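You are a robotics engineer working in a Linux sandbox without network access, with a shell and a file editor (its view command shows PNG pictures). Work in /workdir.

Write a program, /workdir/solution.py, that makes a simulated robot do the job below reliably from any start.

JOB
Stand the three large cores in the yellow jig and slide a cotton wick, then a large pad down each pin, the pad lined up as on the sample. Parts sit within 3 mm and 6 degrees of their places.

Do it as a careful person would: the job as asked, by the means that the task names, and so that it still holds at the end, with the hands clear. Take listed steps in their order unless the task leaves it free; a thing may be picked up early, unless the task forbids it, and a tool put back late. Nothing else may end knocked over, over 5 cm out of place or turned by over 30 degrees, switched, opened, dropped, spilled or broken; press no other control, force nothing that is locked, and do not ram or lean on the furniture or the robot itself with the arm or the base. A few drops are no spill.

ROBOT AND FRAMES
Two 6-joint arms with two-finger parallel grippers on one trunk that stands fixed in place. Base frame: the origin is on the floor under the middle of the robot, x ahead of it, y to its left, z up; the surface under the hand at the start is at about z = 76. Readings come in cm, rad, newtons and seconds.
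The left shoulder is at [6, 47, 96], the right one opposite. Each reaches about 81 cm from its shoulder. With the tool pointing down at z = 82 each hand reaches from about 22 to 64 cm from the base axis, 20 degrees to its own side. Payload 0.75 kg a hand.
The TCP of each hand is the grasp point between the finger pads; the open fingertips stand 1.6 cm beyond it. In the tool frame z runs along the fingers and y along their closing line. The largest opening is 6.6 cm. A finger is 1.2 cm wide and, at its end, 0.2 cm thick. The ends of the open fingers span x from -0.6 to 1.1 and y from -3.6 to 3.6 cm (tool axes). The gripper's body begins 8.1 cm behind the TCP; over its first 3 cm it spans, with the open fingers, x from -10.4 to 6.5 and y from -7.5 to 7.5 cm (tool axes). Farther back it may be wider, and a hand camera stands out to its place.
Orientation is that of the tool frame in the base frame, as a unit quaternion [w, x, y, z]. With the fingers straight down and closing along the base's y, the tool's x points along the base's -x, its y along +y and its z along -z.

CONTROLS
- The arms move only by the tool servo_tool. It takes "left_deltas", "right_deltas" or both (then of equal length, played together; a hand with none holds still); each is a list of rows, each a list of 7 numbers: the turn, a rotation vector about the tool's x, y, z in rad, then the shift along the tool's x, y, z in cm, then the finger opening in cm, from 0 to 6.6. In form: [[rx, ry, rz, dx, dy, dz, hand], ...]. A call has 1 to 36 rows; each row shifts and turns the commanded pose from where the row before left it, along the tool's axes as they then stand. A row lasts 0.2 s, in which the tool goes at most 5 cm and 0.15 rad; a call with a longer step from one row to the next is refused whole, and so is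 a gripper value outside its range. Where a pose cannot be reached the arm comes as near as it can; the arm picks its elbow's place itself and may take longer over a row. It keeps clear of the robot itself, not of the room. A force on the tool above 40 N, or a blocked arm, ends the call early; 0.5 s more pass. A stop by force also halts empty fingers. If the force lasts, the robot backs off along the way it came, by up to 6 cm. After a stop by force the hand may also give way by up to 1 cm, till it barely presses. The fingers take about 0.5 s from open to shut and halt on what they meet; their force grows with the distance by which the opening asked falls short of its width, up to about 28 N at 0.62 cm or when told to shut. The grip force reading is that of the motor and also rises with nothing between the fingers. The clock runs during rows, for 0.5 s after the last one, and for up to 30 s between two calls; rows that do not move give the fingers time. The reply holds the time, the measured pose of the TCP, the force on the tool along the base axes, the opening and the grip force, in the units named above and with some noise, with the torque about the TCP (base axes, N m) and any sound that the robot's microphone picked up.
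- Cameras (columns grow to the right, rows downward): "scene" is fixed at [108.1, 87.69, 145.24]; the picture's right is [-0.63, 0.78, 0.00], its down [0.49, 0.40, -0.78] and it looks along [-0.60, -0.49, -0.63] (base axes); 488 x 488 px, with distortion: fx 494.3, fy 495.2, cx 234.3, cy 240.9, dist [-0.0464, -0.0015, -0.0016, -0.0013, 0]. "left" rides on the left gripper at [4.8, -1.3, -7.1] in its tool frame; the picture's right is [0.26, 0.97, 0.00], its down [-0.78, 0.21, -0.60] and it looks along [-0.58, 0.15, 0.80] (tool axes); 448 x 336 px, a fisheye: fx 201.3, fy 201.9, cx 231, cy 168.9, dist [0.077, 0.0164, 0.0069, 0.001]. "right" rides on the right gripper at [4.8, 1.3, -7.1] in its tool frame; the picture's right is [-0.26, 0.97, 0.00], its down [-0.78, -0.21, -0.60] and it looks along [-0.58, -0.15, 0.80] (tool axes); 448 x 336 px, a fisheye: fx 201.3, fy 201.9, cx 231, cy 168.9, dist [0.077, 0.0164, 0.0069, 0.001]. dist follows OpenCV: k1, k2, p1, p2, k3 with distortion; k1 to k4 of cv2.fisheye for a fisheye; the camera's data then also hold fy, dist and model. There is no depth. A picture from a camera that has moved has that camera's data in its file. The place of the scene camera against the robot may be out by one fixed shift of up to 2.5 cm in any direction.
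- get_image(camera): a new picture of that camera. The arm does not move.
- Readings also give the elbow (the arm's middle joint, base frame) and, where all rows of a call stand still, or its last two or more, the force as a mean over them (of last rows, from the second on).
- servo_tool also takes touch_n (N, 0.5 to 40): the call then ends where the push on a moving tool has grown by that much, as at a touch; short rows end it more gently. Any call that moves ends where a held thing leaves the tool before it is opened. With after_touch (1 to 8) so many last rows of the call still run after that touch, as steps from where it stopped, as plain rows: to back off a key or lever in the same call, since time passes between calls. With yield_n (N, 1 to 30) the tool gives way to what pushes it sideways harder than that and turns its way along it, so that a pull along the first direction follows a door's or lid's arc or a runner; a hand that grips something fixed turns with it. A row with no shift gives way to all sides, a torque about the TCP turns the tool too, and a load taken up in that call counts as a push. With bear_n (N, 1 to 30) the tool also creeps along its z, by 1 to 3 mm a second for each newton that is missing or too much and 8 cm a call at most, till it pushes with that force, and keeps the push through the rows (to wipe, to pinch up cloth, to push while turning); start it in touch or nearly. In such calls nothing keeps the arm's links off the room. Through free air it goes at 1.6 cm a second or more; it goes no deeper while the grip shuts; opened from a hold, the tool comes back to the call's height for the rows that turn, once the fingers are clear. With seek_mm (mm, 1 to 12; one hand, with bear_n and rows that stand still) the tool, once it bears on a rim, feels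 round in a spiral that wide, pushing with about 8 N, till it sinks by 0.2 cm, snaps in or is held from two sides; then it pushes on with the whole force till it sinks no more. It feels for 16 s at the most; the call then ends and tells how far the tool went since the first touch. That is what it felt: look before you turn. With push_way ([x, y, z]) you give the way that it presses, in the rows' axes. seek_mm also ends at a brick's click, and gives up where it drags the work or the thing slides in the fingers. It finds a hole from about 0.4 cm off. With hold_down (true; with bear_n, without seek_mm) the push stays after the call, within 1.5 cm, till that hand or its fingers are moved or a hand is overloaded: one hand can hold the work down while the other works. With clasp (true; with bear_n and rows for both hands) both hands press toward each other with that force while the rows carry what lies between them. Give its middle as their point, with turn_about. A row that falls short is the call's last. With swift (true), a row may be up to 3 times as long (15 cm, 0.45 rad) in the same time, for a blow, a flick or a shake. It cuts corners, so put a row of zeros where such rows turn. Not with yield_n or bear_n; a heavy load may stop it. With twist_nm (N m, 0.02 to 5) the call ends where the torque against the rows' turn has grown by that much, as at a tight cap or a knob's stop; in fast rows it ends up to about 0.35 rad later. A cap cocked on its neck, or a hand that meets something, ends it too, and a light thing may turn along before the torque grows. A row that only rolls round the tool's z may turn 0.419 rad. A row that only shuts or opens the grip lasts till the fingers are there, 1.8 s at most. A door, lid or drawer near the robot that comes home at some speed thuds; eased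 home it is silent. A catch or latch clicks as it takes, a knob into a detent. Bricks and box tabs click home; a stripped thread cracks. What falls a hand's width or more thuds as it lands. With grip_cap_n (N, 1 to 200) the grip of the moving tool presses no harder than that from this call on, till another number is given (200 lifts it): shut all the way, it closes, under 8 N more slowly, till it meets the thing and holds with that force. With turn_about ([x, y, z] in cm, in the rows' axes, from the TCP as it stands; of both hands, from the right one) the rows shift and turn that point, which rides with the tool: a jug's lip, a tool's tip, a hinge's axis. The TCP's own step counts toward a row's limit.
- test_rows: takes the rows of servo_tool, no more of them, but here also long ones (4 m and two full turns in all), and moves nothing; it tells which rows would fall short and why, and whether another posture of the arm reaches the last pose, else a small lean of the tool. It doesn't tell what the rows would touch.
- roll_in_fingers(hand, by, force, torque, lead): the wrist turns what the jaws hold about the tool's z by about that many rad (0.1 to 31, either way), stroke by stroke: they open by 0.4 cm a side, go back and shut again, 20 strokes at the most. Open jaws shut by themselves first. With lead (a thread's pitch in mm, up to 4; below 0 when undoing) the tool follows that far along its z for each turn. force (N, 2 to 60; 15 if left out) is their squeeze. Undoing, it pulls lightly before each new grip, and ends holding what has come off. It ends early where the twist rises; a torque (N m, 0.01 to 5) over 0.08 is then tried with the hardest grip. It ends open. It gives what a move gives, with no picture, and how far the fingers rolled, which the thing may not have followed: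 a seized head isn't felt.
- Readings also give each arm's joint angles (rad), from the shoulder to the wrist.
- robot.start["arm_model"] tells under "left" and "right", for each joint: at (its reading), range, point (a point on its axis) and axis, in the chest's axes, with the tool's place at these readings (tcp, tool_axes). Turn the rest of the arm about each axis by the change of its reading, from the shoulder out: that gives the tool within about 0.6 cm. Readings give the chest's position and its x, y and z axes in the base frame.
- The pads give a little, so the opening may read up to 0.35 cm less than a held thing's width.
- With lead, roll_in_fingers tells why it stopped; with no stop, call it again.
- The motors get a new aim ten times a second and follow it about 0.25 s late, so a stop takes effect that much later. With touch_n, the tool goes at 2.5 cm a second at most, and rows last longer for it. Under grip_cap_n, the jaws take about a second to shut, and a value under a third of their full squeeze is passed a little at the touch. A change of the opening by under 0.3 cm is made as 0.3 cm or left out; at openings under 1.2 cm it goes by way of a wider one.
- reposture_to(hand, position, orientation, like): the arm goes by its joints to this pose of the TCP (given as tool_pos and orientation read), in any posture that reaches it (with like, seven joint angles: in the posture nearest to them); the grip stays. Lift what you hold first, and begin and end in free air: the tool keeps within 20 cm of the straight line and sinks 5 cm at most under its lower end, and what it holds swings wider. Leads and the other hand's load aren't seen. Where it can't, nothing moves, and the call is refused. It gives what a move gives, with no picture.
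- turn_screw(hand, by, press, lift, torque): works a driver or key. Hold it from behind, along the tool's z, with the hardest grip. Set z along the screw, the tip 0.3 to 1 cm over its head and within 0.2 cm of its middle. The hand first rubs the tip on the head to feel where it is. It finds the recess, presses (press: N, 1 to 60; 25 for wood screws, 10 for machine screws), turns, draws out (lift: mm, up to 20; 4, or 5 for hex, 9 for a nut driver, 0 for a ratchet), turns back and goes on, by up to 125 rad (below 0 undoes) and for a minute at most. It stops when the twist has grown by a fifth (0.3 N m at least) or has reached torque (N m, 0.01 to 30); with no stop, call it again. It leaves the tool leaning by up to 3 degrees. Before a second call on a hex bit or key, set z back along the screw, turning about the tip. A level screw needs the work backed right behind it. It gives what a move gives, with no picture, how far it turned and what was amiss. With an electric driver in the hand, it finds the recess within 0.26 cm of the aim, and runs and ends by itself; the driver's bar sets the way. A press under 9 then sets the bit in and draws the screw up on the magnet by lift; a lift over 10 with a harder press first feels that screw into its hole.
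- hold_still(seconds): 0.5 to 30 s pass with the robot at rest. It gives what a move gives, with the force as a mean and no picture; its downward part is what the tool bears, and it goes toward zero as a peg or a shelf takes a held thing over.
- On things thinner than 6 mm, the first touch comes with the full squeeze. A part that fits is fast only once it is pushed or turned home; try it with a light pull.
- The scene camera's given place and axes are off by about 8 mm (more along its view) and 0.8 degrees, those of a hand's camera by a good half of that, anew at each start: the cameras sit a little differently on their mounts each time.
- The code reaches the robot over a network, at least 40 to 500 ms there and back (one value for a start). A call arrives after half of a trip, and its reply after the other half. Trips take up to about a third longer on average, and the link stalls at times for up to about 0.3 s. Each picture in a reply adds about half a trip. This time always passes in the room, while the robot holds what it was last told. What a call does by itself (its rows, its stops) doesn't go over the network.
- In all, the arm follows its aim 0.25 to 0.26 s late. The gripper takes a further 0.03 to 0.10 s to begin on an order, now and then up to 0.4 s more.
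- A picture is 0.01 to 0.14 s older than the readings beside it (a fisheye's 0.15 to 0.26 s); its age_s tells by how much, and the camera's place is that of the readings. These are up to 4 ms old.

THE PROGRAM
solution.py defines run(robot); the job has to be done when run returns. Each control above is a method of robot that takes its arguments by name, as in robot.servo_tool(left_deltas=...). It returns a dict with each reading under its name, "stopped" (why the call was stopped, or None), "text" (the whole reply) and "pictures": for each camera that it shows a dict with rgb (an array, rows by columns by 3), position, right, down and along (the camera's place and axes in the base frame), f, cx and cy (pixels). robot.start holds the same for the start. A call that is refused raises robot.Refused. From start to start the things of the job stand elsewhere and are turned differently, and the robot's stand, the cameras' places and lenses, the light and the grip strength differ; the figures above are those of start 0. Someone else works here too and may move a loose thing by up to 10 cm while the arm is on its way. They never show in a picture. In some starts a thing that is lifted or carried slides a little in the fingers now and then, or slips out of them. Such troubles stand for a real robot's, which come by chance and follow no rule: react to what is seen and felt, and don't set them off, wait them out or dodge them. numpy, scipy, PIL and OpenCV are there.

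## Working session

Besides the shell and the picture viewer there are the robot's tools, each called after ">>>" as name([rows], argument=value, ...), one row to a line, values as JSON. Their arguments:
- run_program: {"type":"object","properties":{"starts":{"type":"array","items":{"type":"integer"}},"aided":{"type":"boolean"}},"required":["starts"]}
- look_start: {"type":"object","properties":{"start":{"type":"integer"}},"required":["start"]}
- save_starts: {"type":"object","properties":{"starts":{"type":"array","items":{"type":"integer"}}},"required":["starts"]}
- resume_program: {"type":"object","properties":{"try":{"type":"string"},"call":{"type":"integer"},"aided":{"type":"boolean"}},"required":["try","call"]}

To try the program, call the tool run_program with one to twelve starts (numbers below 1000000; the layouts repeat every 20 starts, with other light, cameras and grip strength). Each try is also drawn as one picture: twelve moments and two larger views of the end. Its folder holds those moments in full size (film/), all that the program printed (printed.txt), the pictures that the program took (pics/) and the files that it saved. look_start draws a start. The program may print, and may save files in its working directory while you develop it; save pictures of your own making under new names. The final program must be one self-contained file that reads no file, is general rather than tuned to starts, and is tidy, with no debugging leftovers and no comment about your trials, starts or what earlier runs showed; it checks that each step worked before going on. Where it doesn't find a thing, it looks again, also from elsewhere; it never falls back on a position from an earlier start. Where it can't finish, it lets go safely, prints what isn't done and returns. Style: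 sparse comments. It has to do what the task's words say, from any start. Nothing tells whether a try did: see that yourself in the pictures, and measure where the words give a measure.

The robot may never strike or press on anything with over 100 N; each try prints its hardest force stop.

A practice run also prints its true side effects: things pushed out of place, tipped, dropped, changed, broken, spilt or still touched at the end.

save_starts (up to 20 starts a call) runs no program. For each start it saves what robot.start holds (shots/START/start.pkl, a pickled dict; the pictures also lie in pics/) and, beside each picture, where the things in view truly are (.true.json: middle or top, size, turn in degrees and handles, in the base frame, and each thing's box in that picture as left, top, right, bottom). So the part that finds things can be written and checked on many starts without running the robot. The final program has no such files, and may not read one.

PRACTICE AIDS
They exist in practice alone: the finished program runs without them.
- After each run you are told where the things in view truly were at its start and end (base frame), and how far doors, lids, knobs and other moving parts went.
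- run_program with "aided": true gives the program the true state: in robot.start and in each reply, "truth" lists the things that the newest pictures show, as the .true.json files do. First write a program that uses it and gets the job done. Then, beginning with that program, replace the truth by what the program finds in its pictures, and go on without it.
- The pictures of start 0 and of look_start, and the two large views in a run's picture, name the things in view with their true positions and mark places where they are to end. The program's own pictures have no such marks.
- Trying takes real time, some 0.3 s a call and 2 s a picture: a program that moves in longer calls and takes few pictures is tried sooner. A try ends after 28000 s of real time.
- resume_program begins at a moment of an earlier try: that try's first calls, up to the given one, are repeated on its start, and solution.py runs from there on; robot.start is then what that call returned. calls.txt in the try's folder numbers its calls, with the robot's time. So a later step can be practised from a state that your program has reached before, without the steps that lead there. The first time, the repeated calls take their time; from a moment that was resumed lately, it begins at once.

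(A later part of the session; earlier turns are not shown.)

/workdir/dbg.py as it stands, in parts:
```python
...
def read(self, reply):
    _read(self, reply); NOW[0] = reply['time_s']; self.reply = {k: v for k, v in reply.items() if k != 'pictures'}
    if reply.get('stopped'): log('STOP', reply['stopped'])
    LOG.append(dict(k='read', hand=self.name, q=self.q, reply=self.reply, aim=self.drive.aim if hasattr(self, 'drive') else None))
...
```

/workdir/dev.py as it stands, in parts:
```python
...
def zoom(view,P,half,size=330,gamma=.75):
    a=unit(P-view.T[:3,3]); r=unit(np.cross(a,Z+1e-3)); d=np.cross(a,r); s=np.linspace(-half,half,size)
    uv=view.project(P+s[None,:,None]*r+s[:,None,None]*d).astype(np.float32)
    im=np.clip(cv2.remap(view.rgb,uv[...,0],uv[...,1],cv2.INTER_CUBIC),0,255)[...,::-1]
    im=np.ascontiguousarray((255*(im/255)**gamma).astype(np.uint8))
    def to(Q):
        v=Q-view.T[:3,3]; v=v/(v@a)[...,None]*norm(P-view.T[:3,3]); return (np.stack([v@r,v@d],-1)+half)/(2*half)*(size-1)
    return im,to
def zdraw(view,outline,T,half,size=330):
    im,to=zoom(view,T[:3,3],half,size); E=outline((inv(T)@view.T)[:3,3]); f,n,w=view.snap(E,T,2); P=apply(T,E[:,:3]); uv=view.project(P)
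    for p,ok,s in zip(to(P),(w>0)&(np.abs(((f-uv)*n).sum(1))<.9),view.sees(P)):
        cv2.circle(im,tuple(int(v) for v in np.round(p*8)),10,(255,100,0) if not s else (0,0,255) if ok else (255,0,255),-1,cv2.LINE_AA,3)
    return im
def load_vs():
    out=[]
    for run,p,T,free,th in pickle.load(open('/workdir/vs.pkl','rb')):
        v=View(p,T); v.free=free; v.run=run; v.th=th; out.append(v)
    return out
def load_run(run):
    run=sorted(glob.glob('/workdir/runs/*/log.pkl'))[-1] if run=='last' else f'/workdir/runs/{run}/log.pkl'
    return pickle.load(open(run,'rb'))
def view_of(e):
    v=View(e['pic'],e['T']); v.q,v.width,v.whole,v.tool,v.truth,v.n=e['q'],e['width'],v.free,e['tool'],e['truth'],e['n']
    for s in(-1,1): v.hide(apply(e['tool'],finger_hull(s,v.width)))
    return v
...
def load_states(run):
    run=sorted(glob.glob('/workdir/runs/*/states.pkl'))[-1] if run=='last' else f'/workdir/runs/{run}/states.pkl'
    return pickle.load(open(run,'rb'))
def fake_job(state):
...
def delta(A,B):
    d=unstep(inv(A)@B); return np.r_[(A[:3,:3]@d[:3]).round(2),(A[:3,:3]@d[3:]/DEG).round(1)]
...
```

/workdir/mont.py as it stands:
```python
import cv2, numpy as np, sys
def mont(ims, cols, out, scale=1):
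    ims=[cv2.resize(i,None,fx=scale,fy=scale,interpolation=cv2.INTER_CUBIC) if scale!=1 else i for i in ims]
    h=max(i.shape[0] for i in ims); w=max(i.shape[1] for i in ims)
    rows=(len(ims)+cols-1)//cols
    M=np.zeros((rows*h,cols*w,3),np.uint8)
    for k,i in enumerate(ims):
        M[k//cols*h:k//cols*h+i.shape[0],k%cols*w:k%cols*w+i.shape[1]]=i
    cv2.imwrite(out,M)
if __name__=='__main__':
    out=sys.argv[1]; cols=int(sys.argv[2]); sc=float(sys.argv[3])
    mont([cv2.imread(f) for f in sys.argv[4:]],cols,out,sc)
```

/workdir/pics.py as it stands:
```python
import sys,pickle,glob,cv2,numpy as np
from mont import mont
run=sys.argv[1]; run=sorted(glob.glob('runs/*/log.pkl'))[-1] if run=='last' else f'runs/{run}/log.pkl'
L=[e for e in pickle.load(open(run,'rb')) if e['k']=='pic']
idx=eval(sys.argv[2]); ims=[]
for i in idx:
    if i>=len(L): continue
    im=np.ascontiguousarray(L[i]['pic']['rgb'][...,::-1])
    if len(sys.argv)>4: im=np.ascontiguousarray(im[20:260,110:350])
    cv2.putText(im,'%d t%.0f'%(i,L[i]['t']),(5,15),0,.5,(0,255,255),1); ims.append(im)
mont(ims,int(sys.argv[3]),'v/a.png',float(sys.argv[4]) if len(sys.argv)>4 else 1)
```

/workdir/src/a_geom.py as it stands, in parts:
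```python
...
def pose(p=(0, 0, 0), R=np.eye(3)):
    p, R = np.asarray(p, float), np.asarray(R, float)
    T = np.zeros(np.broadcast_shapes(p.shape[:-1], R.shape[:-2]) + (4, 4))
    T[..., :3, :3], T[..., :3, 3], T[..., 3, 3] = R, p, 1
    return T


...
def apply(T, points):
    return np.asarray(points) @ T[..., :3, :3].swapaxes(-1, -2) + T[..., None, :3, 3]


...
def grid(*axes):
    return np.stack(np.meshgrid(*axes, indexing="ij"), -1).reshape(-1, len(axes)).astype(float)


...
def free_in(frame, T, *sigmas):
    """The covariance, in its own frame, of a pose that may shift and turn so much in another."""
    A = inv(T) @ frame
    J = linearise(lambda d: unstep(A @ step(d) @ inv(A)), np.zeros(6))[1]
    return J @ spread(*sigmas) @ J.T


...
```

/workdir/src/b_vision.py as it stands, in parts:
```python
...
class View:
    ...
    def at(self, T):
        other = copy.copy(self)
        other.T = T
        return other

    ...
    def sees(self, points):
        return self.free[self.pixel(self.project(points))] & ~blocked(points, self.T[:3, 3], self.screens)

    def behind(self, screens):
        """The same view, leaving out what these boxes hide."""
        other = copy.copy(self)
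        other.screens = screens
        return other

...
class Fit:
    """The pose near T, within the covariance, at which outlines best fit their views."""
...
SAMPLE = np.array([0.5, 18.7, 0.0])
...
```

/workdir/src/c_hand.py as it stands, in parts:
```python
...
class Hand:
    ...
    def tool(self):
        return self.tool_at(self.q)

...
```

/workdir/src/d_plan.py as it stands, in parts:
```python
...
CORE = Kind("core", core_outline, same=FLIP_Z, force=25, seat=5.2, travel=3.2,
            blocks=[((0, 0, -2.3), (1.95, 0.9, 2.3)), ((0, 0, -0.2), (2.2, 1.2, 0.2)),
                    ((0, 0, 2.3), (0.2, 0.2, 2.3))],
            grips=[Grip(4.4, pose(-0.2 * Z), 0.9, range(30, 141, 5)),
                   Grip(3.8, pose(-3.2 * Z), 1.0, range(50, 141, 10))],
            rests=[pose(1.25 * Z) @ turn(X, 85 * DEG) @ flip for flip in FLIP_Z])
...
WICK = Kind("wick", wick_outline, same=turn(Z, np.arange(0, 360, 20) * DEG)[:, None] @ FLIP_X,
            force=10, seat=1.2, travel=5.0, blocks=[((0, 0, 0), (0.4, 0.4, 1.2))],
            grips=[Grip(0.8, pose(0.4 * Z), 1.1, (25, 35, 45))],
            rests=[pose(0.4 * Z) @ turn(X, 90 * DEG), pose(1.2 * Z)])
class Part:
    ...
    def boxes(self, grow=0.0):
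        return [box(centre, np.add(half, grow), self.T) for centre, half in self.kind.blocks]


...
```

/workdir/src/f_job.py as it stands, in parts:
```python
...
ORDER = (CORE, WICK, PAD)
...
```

```bash
cd /workdir && cat > lines.sh <<'E'
#!/bin/bash
d=$(ls -d /workdir/runs/${1:-*}* | tail -1)
sed 's/array//g; s/  */ /g; s/\[ /[/g; s/ \]/]/g; s/[(),]//g; s/0\././g; s/\. / /g' $d/lines.txt | cut -c1-170
E
chmod +x lines.sh; ./lines.sh | grep -v "locate core"
```

```text
231 CHECKPOINT 96 cpu 1
231 MOVE core left [-13.9 7.5] 4.4 55t .0
249 settle [.04 .16 -.01 .02 - .]
250 settle [-.04 .11 -.08 - - -.01]
252 settle [.02 .01 .12 -.03 .01 .01]
253 settle [-.06 .09 .07 -.01 - .02]
254 settle [ .03 .06 -.02 .01 .02]
256 grip 4.33 22.6 [3.9 -4.7 .2]
265 recal None [ -    -.]
268 settle [-.22 -.02 -.13 .01 -.01 .]
269 settle [-.08 - -.06 .01  .02]
271 settle [-.07 -.07 .05 .02 .02 .02]
272 settle [.04 -.1 .08 - .02 .01]
273 settle [.01 -.04 -.02  .02 .03]
276 down 1.7 [-.08 -.08 1.66 -.2 -.1 .1] [2.1 -1.1 -2.6]
279 down -.2 [-.12 -.1 -.02 .4 -.1 -.3] [-.1 3 .]
283 CHECKPOINT 125 cpu 6
283 MOVE wick left [-1.5 -4.5] .8 25d -.1
291 locate wick [9] sup .90 n 50 moved [.07 .06 -.03 .2 .3 .] true [-.06 -.06 .03] 0 0 90
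293 locate wick [9 10] sup .83 n 100 moved [.09 .07 -.02 -.2 .6 -.] true [-.08 -.07 .02] 0 1 -90
296 settle [.05 -.11 - -.01 -.01 .01]
297 settle [.05 .05 -.06 -.01  .03]
297 locate wick [9 10 11] sup .85 n 150 moved [.02 .04 .04 - -.3 .] true [-.1  -.12 -.02] 0 0 -90
299 grip .72 11.8 [1.8 -3.9 .3]
302 locate wick [12] sup .80 n 17 moved [-.01 -.02 .01 -.5 .1 -.] true [-.18 -.13 -.01] 0 1 -90
302 locate wick [12] sup .67 n 21 moved [- -.09 -.06 -1.2 -.2 -.] true [-.19 -.06 .06] 0 1 -90
305 locate wick [13] sup .40 n 17 moved [- -.01 .01 .1 .1 -.] true [-.2  -.03 .07] 1 1 -90
305 locate wick [13] sup .57 n 21 moved [-.05 .15 -.28 6 2.2 -.1] true [-.16 -.19 .37] 1 7 -90
308 locate wick [14] sup .48 n 21 moved [-.01 -.02 .01 -.4 .1 .] true [-.14 -.11 .4] 6 0 -90
308 locate wick [14] sup .95 n 19 moved [.05 -.23 .27 -4.3 -1.9 -.1] true [-.2  .1  .14] 6 5 -90
311 settle [-.03 .11 -.01 .01 -.01 -.01]
312 settle [-.02 .09 - .01 -.01 -.01]
314 settle [-.01 .07   -.01 -.01]
315 settle [-.08 .01 .02 .01 -.01 -.]
317 settle [-.04 .04 .02 - -.02 -.01]
318 settle [-.06 .07 -.06 .01 -.03 -.01]
320 locate wick [15] sup .95 n 19 moved [.01 .01 - .2 -.2 .] true [-.24 .13 .15] 1 0 -90
322 down 4.0 [.02 -.01 3.97 -.3 .2 -.1] [-2.1 1.9 -2.2]
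322 locate wick [16] sup .90 n 19 moved [ .01  .3 -.2 .] true [-.17 .06 .1] 2 1 -90
324 down 2.7 [.08 -.15 2.55 -.4 .2 -.2] [5.1 -5.8 -.7]
324 locate wick [17] sup .85 n 19 moved [.01 .01 - .1 -.2 .] true [-.13 .09 .13] 2 1 -90
326 down 1.5 [-.02 -.02 1.45 -.2 .1 -.1] [1.3 -.2 -1.]
326 locate wick [18] sup .40 n 10 moved [.01  .01  -.2 .] true [-.13 .07 .12] 2 1 -90
326 locate wick [18] sup .45 n 17 moved [-.03 .12 -.35 4.8 .5 -.1] true [-.09 -.04 .47] 2 5 -90
326 TROUBLE the wick is not in the fingers
338 locate wick [19] sup .90 n 18 moved [-.01 .02 -.01 .3 -.1 .] true [-.1  -.05 .06] 2 0 -90
346 locate wick [20] sup 1.00 n 50 moved [.08 .05 .01 -.1 -.1 -.] true [.02 -.15 -.01] 0 0 -89
346 CHECKPOINT 161 cpu 14
346 MOVE wick left [-6.9 6.1] .8 25d .0
350 locate wick [21] sup 1.00 n 50 moved [.02 -.05 .02 .1 .3 -.] true [  -.1  -.03] 0 0 -89
352 locate wick [21 22] sup 1.00 n 100 moved [.02 -.05 .01 .3 .1 -.] true [  -.1  -.02] 0 0 -89
355 settle [.07 .02 -.02 - - .]
355 locate wick [21 22 23] sup .91 n 150 moved [-.01 - .01  -.1 .] true [.01 -.1  -.04] 0 0 -89
357 grip .72 13.9 [-.8 3 -.1]
360 locate wick [24] sup .85 n 17 moved [.05 -.01 .08 -.1 -.1 -.] true [-.01 -.07 .01] 0 0 -89
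365 locate wick [25] sup .50 n 18 moved [.01 -.05 .05 -.7 -.1 .] true [-.14 -.03 .06] 1 1 -63
365 locate wick [25] sup .28 n 25 moved [-.04 .09 -.36 -4.4 1.3 .1] true [-.09 -.17 .46] 1 4 -63
368 locate wick [26] sup .90 n 18 moved [.01 -.05 .07 .1 .2 .] true [-.12 -.02 .03] 1 1 -63
370 settle [-.01 -.19 .06 -.01 .01 -.01]
372 settle [-.04 .01 -.01 -.01 -.01 -.]
372 locate wick [27] sup .65 n 18 moved [.01 -.05 .06 -.7 - .] true [-.12 -.02 .11] 1 1 -63
372 locate wick [27] sup .35 n 26 moved [-.05 .24 -.31 -8.8 2.8 -.3] true [-.07 -.31 .47] 1 9 -62
374 down 4.0 [.21 .15 4.13 .8  .2] [-7.2 8.7 -2.]
374 locate wick [28] sup .65 n 18 moved [.01 -.05 .05 -.7 -.1 .] true [-.22 -.05 .06] 1 1 -63
374 locate wick [28] sup .75 n 18 moved [.01 -.03 .07 -1.8 - -.] true [-.22 -.07 .04] 1 1 -63
376 down 2.7 [.11  2.74 2 .1 .2] [-.6 1.6 -1.6]
376 locate wick [29] sup .80 n 16 moved [- - .03 .9 .3 -.] true [-.12   -.01] 2 1 -63
376 locate wick [29] sup .90 n 18 moved [- -.01 .03 2.4 .8 -.] true [-.12 .01 -.01] 2 3 -63
379 down 1.5 [.18 -.05 1.59 -.6 -.7 .] [.7 -.7 -1.5]
379 locate wick [30] sup .45 n 10 moved [.01 -.01 .01 -.2 -.1 .] true [-.17 .02 .03] 1 1 -63
379 locate wick [30] sup .55 n 29 moved [-.07 .18 -1.35 5.1 2.1 .] true [-.09 -.17 1.39] 1 6 -63
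381 down -.2 [.17 -.05 1.22 -5.7 -2.7 .3] [-3.2 2.9 -1.8]
381 locate wick [31] sup .39 n 23 moved [ -.01 - -.2 -.1 .] true [-.09 -.14 1.38] 5 1 -63
381 locate wick [31] sup .57 n 23 moved [.06 -.16 -.13 -3.7 -1.6 -.] true [-.14 .01 1.51] 5 4 -63
386 locate wick [32] sup .63 n 38 moved [.09 .02 .03 - -.1 -.] true [-.1  -.14 .53] 0 1 -59
386 CHECKPOINT 188 cpu 20
386 MOVE wick left [-1.5 -.9] .8 25d 6.6
390 locate wick [33] sup .82 n 50 moved [.05 -.02 -.02 -.8 .5 .] true [-.04 .02 .02] 0 1 -90
393 locate wick [33 34] sup .83 n 100 moved [.07 -.02 -.01 -.4 .5 .] true [-.06 .02 .01] 0 1 -90
396 settle [-.05 -.05 -.05  - .]
396 locate wick [33 34 35] sup .88 n 150 moved [.01 .03 .05 -.2 .1 .] true [-.07 -.01 -.04] 0 1 -90
398 grip .68 1.9 [2.6 -2.6 .6]
401 locate wick [36] sup .85 n 18 moved [- -.02 .04 .3 -.2 -.] true [-.15 .03 -.06] 0 0 -89
406 locate wick [37] sup .70 n 20 moved [-.01  .02 .4 1.2 -.] true [-.14 -.04 .11] 1 2 -90
406 locate wick [37] sup .90 n 19 moved [-.1 .02 .07 -.3 3.1 .] true [-.05 -.05 .06] 1 3 -90
408 locate wick [38] sup .85 n 19 moved [.01 -.01 .01 -.2 -.4 -.] true [-.08 -.1  .03] 2 0 -90
411 settle [-.14 .2 -.14 .01 -.02 .]
412 settle [.02 .01 .01 -  .]
412 locate wick [39] sup .80 n 19 moved [.02 -.01 .01 -.3 -.8 -.] true [-.09 -.1  .07] 1 1 -89
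412 locate wick [39] sup .85 n 20 moved [.06 -.02 -.02 -.1 -1.3 -.] true [-.14 -.09 .09] 1 0 -89
415 down 4.0 [-.02 .08 3.9 .1 .5 .1] [-4 5.4 -2.9]
415 locate wick [40] sup .85 n 19 moved [.01 -.01 .01 -.2 -.2 .] true [-.05 -.06 -.01] 1 2 -89
417 down 2.7 [.07 .03 2.59  -.1 .1] [-1.4 2.2 -1.5]
417 locate wick [41] sup .85 n 19 moved [.01 - .01 -.1 -.5 -.] true [-.04 -.11 -.01] 1 1 -89
419 down 1.5 [.1 -.13 1.36 -.1 .1 .1] [.5 -1.9 -1.5]
419 locate wick [42] sup .55 n 14 moved [- .01 -.01 .1 -.1 -.] true [-.05 -.07 .04] 1 2 -89
419 locate wick [42] sup .65 n 17 moved [-.06 .04 -.15 -2.5 -9.7 -.3] true [  -.1  .19] 1 8 -89
422 down -.2 [.14 -.25 .64 1.8 8.8 .2] [-1.2 1.2 4.]
422 locate wick [43] sup .25 n 13 moved [-.01  -.02 -.1 -.3 .] true [.11 -.05 .23] 6 1 -89
422 locate wick [43] sup .64 n 22 moved [-.11 .03 -.21 2.2 4.7 .2] true [.21 -.08 .42] 6 6 -89
426 locate wick [44] sup .78 n 40 moved [ .01 .02 -.1 .2 -.] true [-.07   .57] 0 1 89
426 CHECKPOINT 215 cpu 25
426 MOVE wick right [-1.5 -8.1] .8 25d -6.5
438 locate wick [45] sup .94 n 50 moved [.01  .02 .2 .4 -.] true [-  -  -.02] 0 0 -90
440 locate wick [45 46] sup .83 n 100 moved [.04 .02 -.07 - .4 -.] true [-.03 -.02 .07] 0 0 -90
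443 settle [ -.16 -  -.01 -.]
444 settle [.05 .02 .02 -.01 .01 .]
444 locate wick [45 46 47] sup .85 n 150 moved [-.02 .01 .04 .4 -.4 -.] true [-.01 -.03 .03] 0 0 -90
447 grip .68 11.7 [-2.2 -4.1 -.4]
450 locate wick [48] sup .80 n 17 moved [-.01 -.01 .01 -.2 .2 -.] true [-.08 .09 .07] 0 0 90
450 locate wick [48] sup .65 n 15 moved [-.07 .19 .26 -1.3 -.8 -.] true [-.03 -.11 -.17] 0 1 90
455 locate wick [49] sup .75 n 17 moved [.01 -.01 .02 -.1 -.2 -.] true [-.26 .04 .21] 1 0 90
455 locate wick [49] sup .70 n 18 moved [-.22 -.07 .26 1.5 -2.7 .1] true [-.03 .1  -.04] 1 3 89
458 locate wick [50] sup .70 n 17 moved [.01 -.01 .01 -.1 -.1 -.] true [-.2  .06 .18] 1 1 90
458 locate wick [50] sup .70 n 17 moved [-.19 -.06 .24 1.3 -2.2 .1] true [.01 .11 -.04] 1 2 89
461 settle [-.06 .13 .08 -.01 -.01 .01]
462 settle [-.01 .03 .02  -.01 -.]
462 locate wick [51] sup .75 n 17 moved [.01 -.01 .02 -.1 -.2 -.] true [-.19 .02 .21] 0 0 89
462 locate wick [51] sup .75 n 17 moved [-.1 -.04 .14 .6 -.1 -.] true [-.08 .05 .09] 0 1 89
464 down 4.0 [-.09  4.32 .1 - .2] [-2 -2.3 -.1]
464 locate wick [52] sup .70 n 17 moved [.01 -.01 .01 -.1 -.2 -.] true [-.19 .04 .24] 1 0 89
464 locate wick [52] sup .75 n 17 moved [-.09 -.03 .13 .2 .3 -.] true [-.08 .06 .12] 1 1 89
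467 down 2.7 [.03 -.05 2.59 -.2 .2 -.2] [2.4 3.7 -2.]
467 locate wick [53] sup .65 n 16 moved [.06 .01 .08 .1 -.9 -.] true [-.26 -.03 .3] 2 0 83
467 locate wick [53] sup .70 n 17 moved [.07 .02 .13 -.6 .5 -.] true [-.26 -.04 .25] 2 1 83
470 down 1.5 [-.1 -.06 1.32 -.4 .9 -.2] [-1.8 -2.5 -1.5]
470 locate wick [54] sup .35 n 14 moved [- - - -  -.] true [-.18 -.01 .35] 1 1 83
470 locate wick [54] sup .55 n 16 moved [-.06 -.04 .01 2.9 -1.7 -.1] true [-.12 .02 .34] 1 10 82
473 down -.2 [.22 -.03 .22 -2.6 1 -.3] [4 2.2 1.6]
473 locate wick [55] sup .15 n 9 moved [.01 - .01 - -.2 .] true [-.04 .04 .35] 6 1 85
473 locate wick [55] sup .44 n 27 moved [-.26 -.08 -.36 3 -1.8 -.5] true [.23 .12 .71] 6 12 85
473 TROUBLE the wick is not in the fingers
481 locate wick [56] sup .40 n 25 moved [.03 .02 -.01 .2 -.7 -.1] true [.29 -  .6] 6 12 86
481 locate wick [56] sup .74 n 47 moved [.23 -.03 -.62 -9 -24.5 -4.5] true [.09 .04 1.21] 6 37 88
491 locate wick [57] sup .46 n 50 moved [.6 -.02 -.01 .4 - .] true [.7  -.18 -.79] 90 0 19
```

```bash
cd /workdir && export OMP_NUM_THREADS=1 && python3 pics.py last "[13,14,15,16,17,18,25,26,27,30,31,32,39,42,43,44,55,57]" 6 1.3
```

```text
(no output)
```

View /workdir/v/a.png

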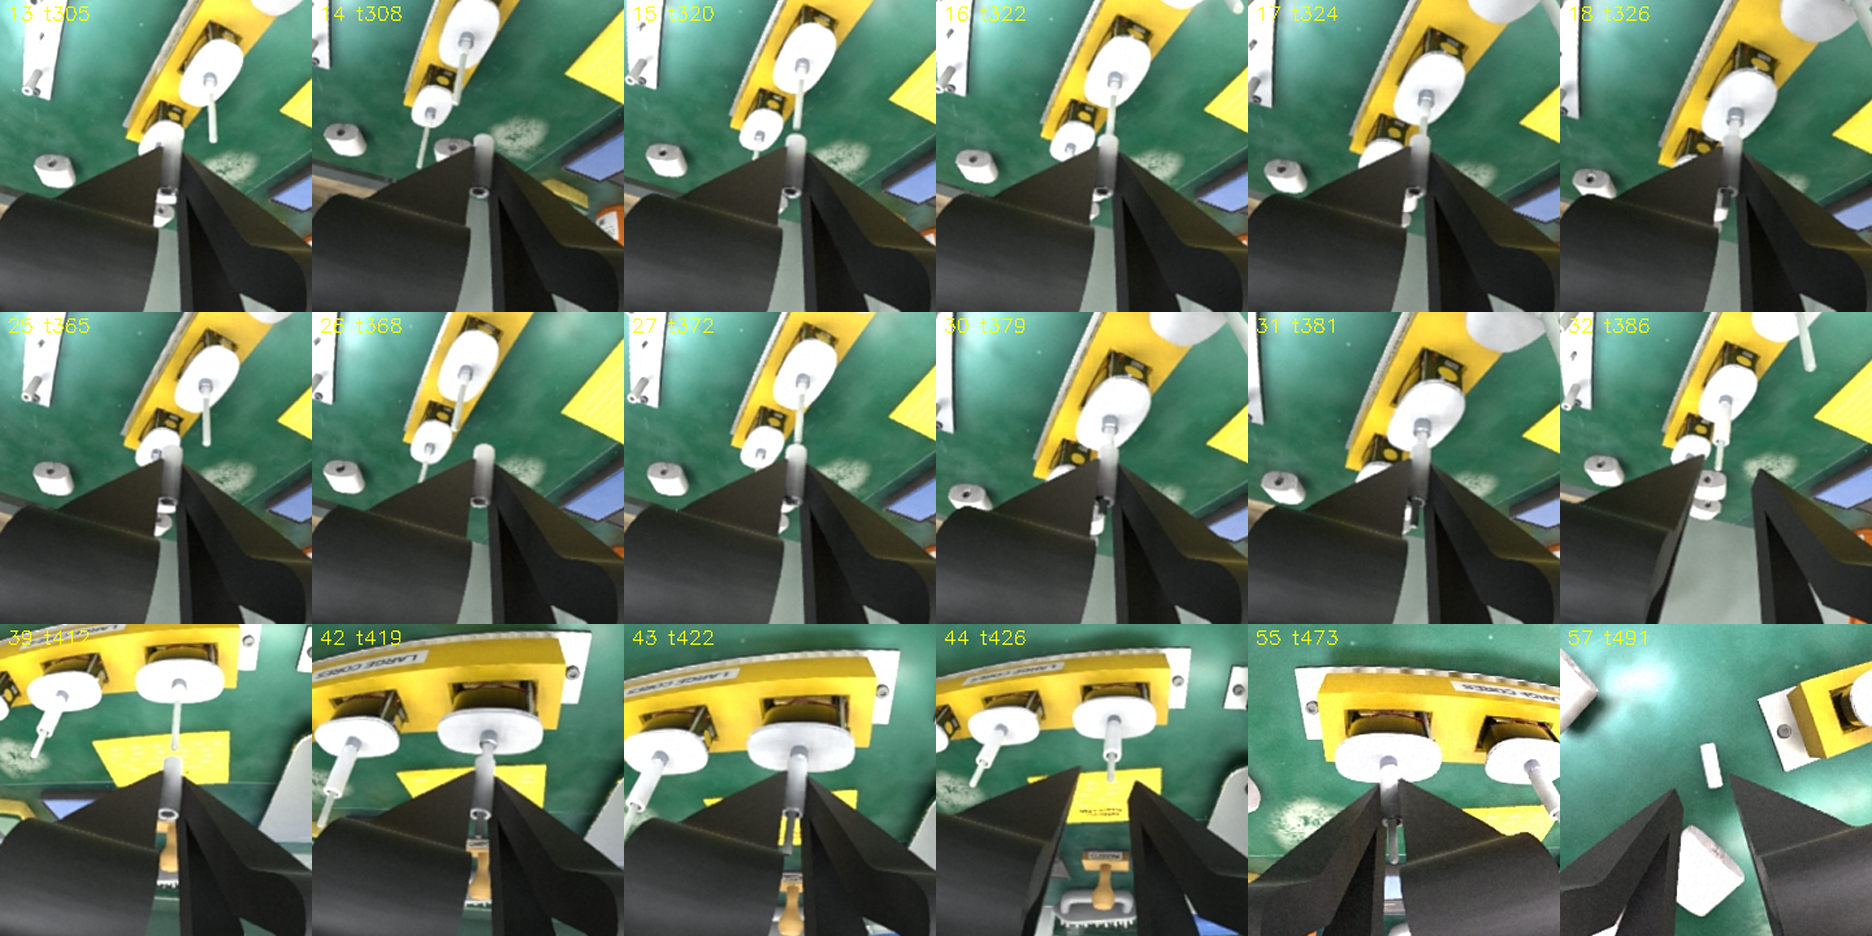

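```bash
cd /workdir && export OMP_NUM_THREADS=1 && cat > t.py <<'E'
exec(open('dev.py').read())
L=[e for e in load_run('last') if e['k']=='pic']
ims=[]
for i,P in((39,(0,6.6,5.8)),(41,(0,6.6,5.8)),(43,(0,6.6,5.8)),(44,(0,6.6,6.8)),(43,(0,0,6.8)),(17,(0,0,5.8))):
    ims.append(zoom(view_of(L[i]),np.array(P,float),2,400,1.6)[0])
vs=load_vs(); P=SAMPLE+8.6*Z
vs=[v for v in vs if v.sees(P+grid((-1,1),(-1,1),[0])).all()]
vs.sort(key=lambda v:norm(v.T[:3,3]-P)**3/(v.T[2,3]-8.6)**2 if v.T[2,3]>9 else 1e9)
for v in vs[:6]: ims.append(zoom(v,P,2,400,2)[0]); print(v.T[:3,3]-P)
mont(ims,4,'v/a.png',1)
E
python3 t.py
```

```text
[-10.005 -11.575  14.861]
[ -3.909 -18.335  18.435]
[ -3.201 -19.294  17.695]
[-11.028 -15.829  16.434]
[ -6.621 -17.844  14.25 ]
[ -4.247 -25.373  18.325]
```

View /workdir/v/a.png

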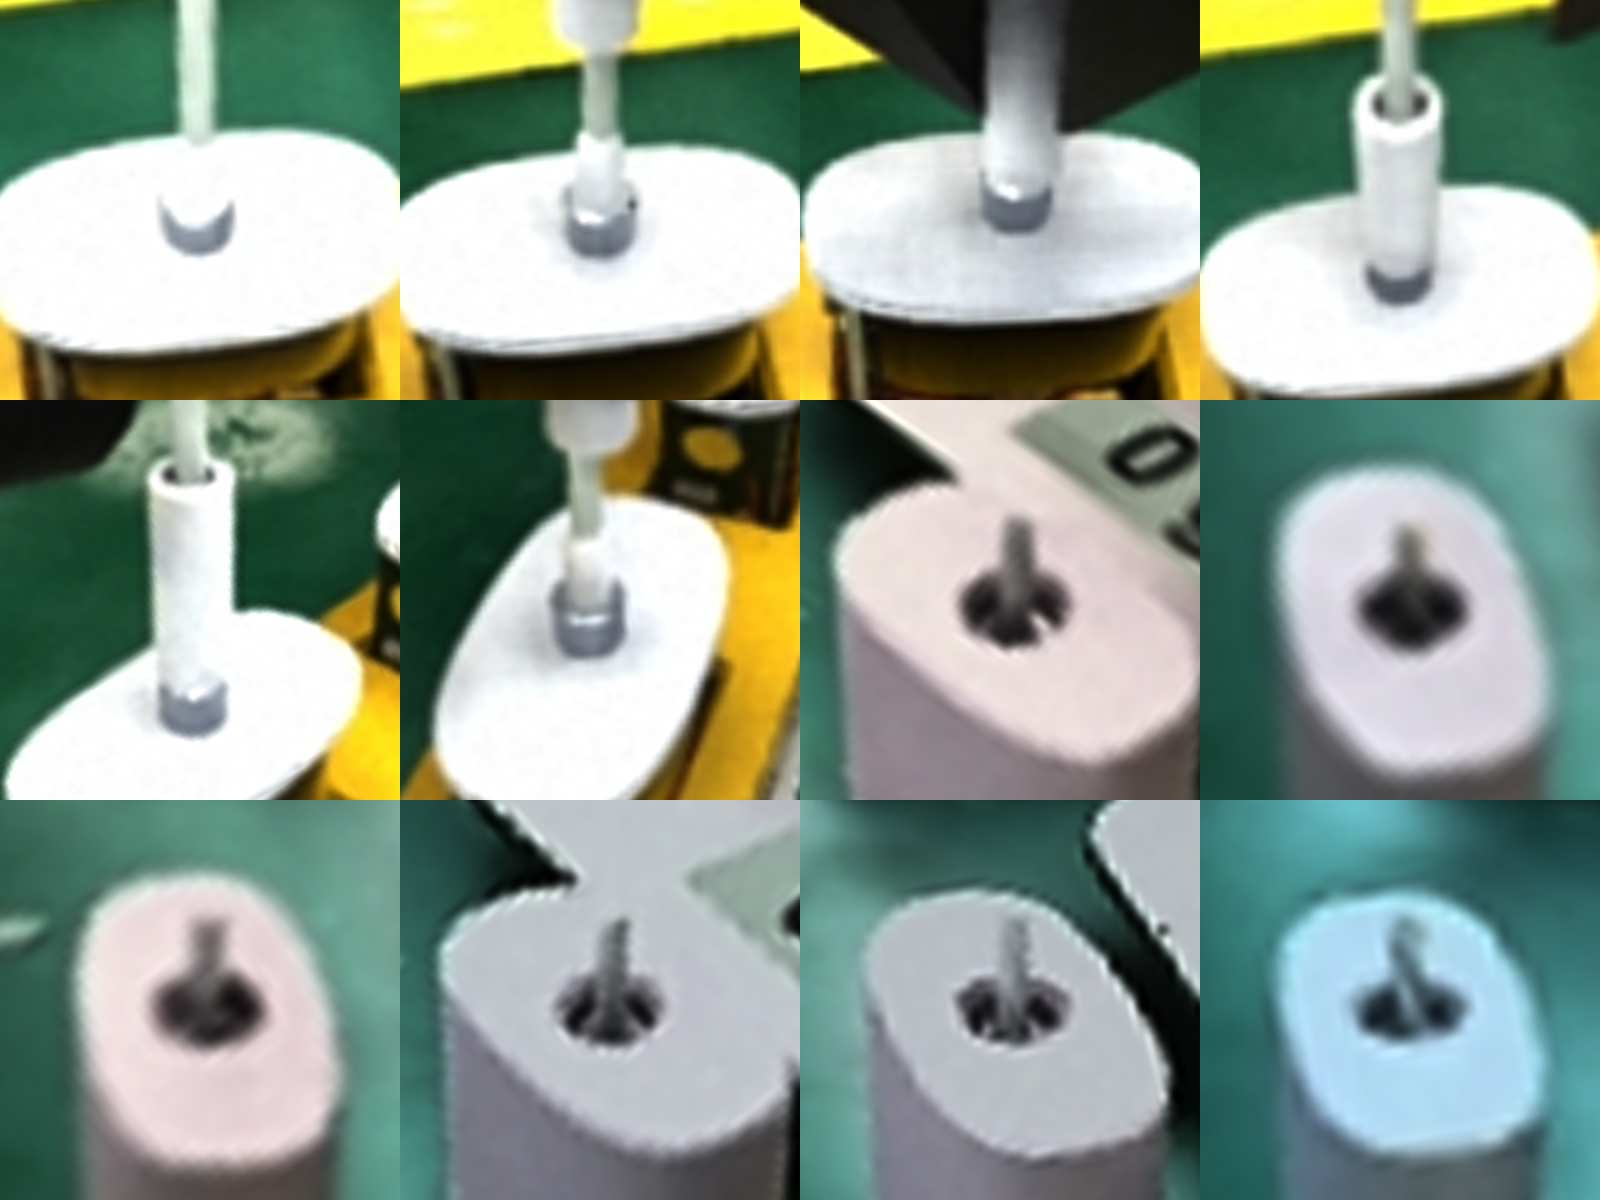

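```bash
cd /workdir && export OMP_NUM_THREADS=1 && ./lines.sh | grep "locate core"; cat > t.py <<'E'
exec(open('dev.py').read())
A=load_run('last'); L=[e for e in A if e['k']=='pic']; F=[e for e in A if e['k']=='note' and e['what']=='fit']
K={k.name:k for k in ORDER}; ims=[]
for f in F:
    if (f['kind']=='wick' and f['views'][-1] in(11,14,47,48,49,51) ) or (f['kind']=='core' and f['views'][-1] in (14,50)):
        for n,T,sc in list(zip(f['views'],f['Ts'],f['screens']))[-(2 if f['kind']=='core' else 1):]:
            v=view_of(L[n]).at(T).behind(sc); o=K[f['kind']].outline
            im=zdraw(v,o,f['T'],1.6 if f['kind']=='wick' else 4.2,360); cv2.putText(im,str(n),(5,15),0,.5,(0,255,255)); ims.append(im)
mont(ims,5,'v/a.png',1)
E
python3 t.py
```

```text
243 locate core [0] sup .97 n 87 moved [-.03 -.22 .06 -.3 -.5 -1.1] true [-.04 .09 -.09] 85 86 0
246 locate core [0 1] sup .88 n 172 moved [-.02 -.19 .07 -.3 -.3 -1.1] true [-.05 .07 -.1] 85 86 0
254 locate core [0 1 2] sup .87 n 253 moved [.06 .01 .04 .1 .1 -.] true [-.11 .05 -.14] 85 86 0
259 locate core [3] sup .80 n 66 moved [-.03 .02 .02 .2 .2 .3] true [-.13 .12 -.17] 86 87 1
259 locate core [3] sup .78 n 68 moved [-.28  -.07 .3 .5 .1] true [.11 .13 -.08] 86 87 1
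265 locate core [4] sup .73 n 67 moved [.01 .02 .02 -.5 -.8 .4] true [.07 .06 .12] 1 1 1
265 locate core [4] sup .76 n 63 moved [.05 .03 -.11 -2 -5.1 .2] true [.03 .06 .25] 1 5 1
273 locate core [5] sup .78 n 67 moved [.01 .02 .02 -.5 -.8 .3] true [.09 .11 .05] 1 0 1
273 locate core [5] sup .84 n 63 moved [.05 .03 -.09 -2 -5.2 .3] true [.05 .11 .16] 1 5 1
276 locate core [6] sup .88 n 68 moved [.01 - .04 -.2 1.1 .3] true [.08 .1  .02] 1 2 1
279 locate core [7] sup .96 n 51 moved [.02 .01 .03 -.9 1.5 .6] true [.11 .08 .03] 0 0 2
283 locate core [8] sup 1.00 n 65 moved [-.17 -.05  .1 -.2 .8] true [.17 .05 -.] 0 0 1
308 locate core [13 14] sup .91 n 139 moved [.19 .09 .12 -.2 .8 .2] true [-.03 -.04 -.13] 0 1 1
368 locate core [25 26] sup .91 n 137 moved [-.04 .08 .02 - .2 -.9] true [.01 -.12 -.14] 0 1 0
408 locate core [37 38] sup .81 n 134 moved [.15 .01 .09 -.6 .6 -.4] true [-.04 .02 -.11] 0 1 0
458 locate core [49 50] sup .93 n 140 moved [.01 -.1 .04 .3 .3 .] true [.03 .04 -.14] 0 0 -1
```

View /workdir/v/a.png

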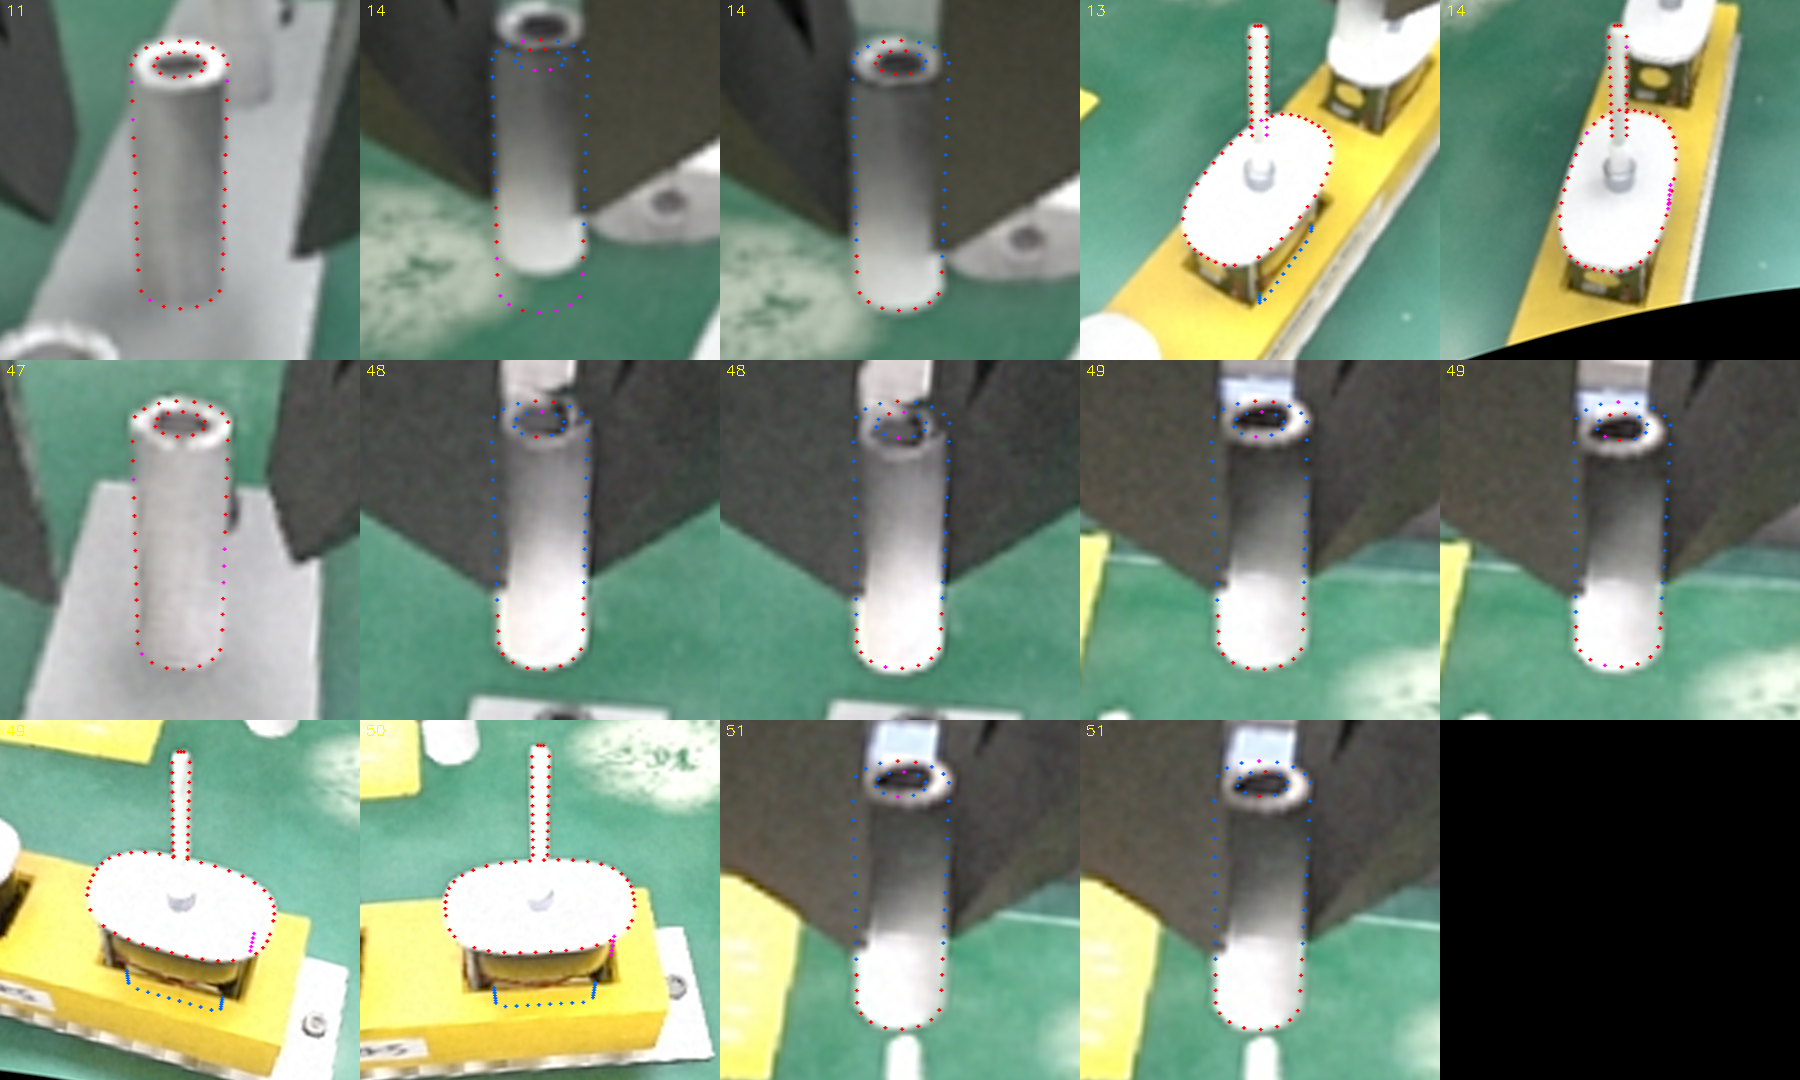

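```bash
cd /workdir && export OMP_NUM_THREADS=1 && cat > t.py <<'E'
exec(open('dev.py').read())
A=load_run('last'); L=[e for e in A if e['k']=='pic']; S=load_states('last'); O=S[215]['origin']; job=fake_job(S[215])
F=[e for e in A if e['k']=='note' and e['what']=='fit']
for n in list(range(33,42))+list(range(45,54)):
    e=L[n]; v=view_of(e); w=min([t for t in v.truth if t['name']=='cotton wick'],key=lambda t:norm(np.array(t['centre'])-O-v.tool[:3,3]))
    p=np.array(w['centre'])-O
    vv=v.behind([b for q in job.parts if q.kind is CORE for b in q.boxes()]+Part(WICK,pose(p)).boxes(.1))
    f=Fit([(vv,station_outline)],np.eye(4),free_in(v.T,np.eye(4),[.2]*3,[.006]*3),(3,2,2))
    C=inv(f.T)@v.T
    print(n,'true in tool',apply(inv(v.tool),[p])[0].round(2),'w/ stationfit',apply(inv(C@inv(v.T)@v.tool),[p])[0].round(2),'cam shift',delta(v.T,C),'sup %.2f %d'%(f.support,f.count),v.width, [ (inv(v.tool)@g['T'])[:3,3].round(2) for g in F if g['views'][-1]==n and g['kind']=='wick'][:1])
E
python3 t.py
```

```text
33 true in tool [0.24 0.21 8.49] w/ stationfit [0.3  0.22 8.45] cam shift [-0.08 -0.02 -0.04 -0.2  -0.2   0.1 ] sup 0.98 152 2.09 [array([0.25, 0.26, 8.51])]
34 true in tool [ 0.7  -0.03  4.59] w/ stationfit [0.74 0.01 4.56] cam shift [-0.09  0.01 -0.05 -0.3  -0.1   0.1 ] sup 0.98 124 2.09 [array([0.71, 0.03, 4.6 ])]
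35 true in tool [ 0.47 -0.03  1.33] w/ stationfit [0.49 0.03 1.31] cam shift [-0.09  0.01 -0.03 -0.2  -0.1   0.1 ] sup 0.95 81 2.09 [array([0.48, 0.04, 1.28])]
36 true in tool [ 0.46 -0.15  1.32] w/ stationfit [ 0.57 -0.13  1.39] cam shift [-0.06 -0.02  0.07 -0.3  -0.2   0.1 ] sup 0.98 114 0.68 [array([0.45, 0.  , 1.25])]
37 true in tool [ 0.54 -0.09  1.1 ] w/ stationfit [ 0.48 -0.13  1.08] cam shift [-0.02  0.06 -0.03 -0.1   0.1   0.  ] sup 0.99 114 0.68 [array([0.48, 0.  , 1.25])]
38 true in tool [ 0.55 -0.14  1.12] w/ stationfit [ 0.55 -0.15  1.09] cam shift [ 0.02  0.01 -0.02 -0.1   0.   -0.  ] sup 0.97 118 0.68 [array([ 0.53, -0.02,  1.17])]
39 true in tool [ 0.53 -0.15  1.1 ] w/ stationfit [ 0.55 -0.15  1.08] cam shift [ 0.03 -0.    0.   -0.1   0.1   0.  ] sup 0.98 120 0.68 [array([ 0.52, -0.02,  1.18])]
40 true in tool [ 0.56 -0.1   1.17] w/ stationfit [ 0.57 -0.1   1.17] cam shift [ 0.01  0.    0.01 -0.1   0.    0.  ] sup 0.99 119 0.68 [array([ 0.53, -0.03,  1.17])]
41 true in tool [ 0.52 -0.14  1.18] w/ stationfit [ 0.53 -0.15  1.18] cam shift [ 0.01  0.02 -0.   -0.1  -0.   -0.  ] sup 0.99 116 0.68 [array([ 0.52, -0.02,  1.17])]
45 true in tool [ 0.63 -0.05  8.33] w/ stationfit [ 0.67 -0.04  8.31] cam shift [ 0.   -0.05  0.01  0.   -0.   -0.  ] sup 0.99 111 2.09 [array([ 0.62, -0.05,  8.31])]
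46 true in tool [ 0.33 -0.08  4.59] w/ stationfit [ 0.48 -0.    4.57] cam shift [ 0.01 -0.15  0.04 -0.    0.1  -0.1 ] sup 0.97 102 2.09 [array([ 0.37, -0.05,  4.65])]
47 true in tool [ 0.45 -0.09  1.44] w/ stationfit [ 0.56 -0.06  1.41] cam shift [ 0.03 -0.12  0.02  0.    0.1  -0.1 ] sup 0.86 88 2.09 [array([ 0.48, -0.07,  1.46])]
48 true in tool [ 0.55 -0.06  1.33] w/ stationfit [ 0.66 -0.    1.3 ] cam shift [-0.   -0.12  0.01 -0.   -0.   -0.1 ] sup 0.94 100 0.68 [array([ 0.47, -0.02,  1.45])]
49 true in tool [0.59 0.11 1.16] w/ stationfit [0.61 0.12 1.15] cam shift [ 0.03 -0.    0.    0.    0.   -0.1 ] sup 0.99 119 0.68 [array([ 0.47, -0.01,  1.45])]
50 true in tool [0.55 0.11 1.21] w/ stationfit [0.57 0.14 1.23] cam shift [ 0.03 -0.02  0.03  0.1   0.1  -0.1 ] sup 1.00 119 0.68 [array([ 0.47, -0.01,  1.45])]
51 true in tool [0.54 0.07 1.18] w/ stationfit [0.58 0.08 1.2 ] cam shift [ 0.03 -0.01  0.04  0.1   0.    0.  ] sup 1.00 120 0.68 [array([ 0.47, -0.01,  1.45])]
52 true in tool [0.52 0.09 1.16] w/ stationfit [0.55 0.12 1.15] cam shift [ 0.05 -0.01  0.01  0.1   0.1  -0.1 ] sup 1.00 120 0.68 [array([ 0.47, -0.01,  1.45])]
53 true in tool [0.5  0.04 1.03] w/ stationfit [0.58 0.05 1.05] cam shift [ 0.06  0.01  0.04  0.1  -0.   -0.  ] sup 1.00 116 0.68 [array([ 0.4 , -0.01,  1.41])]
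```

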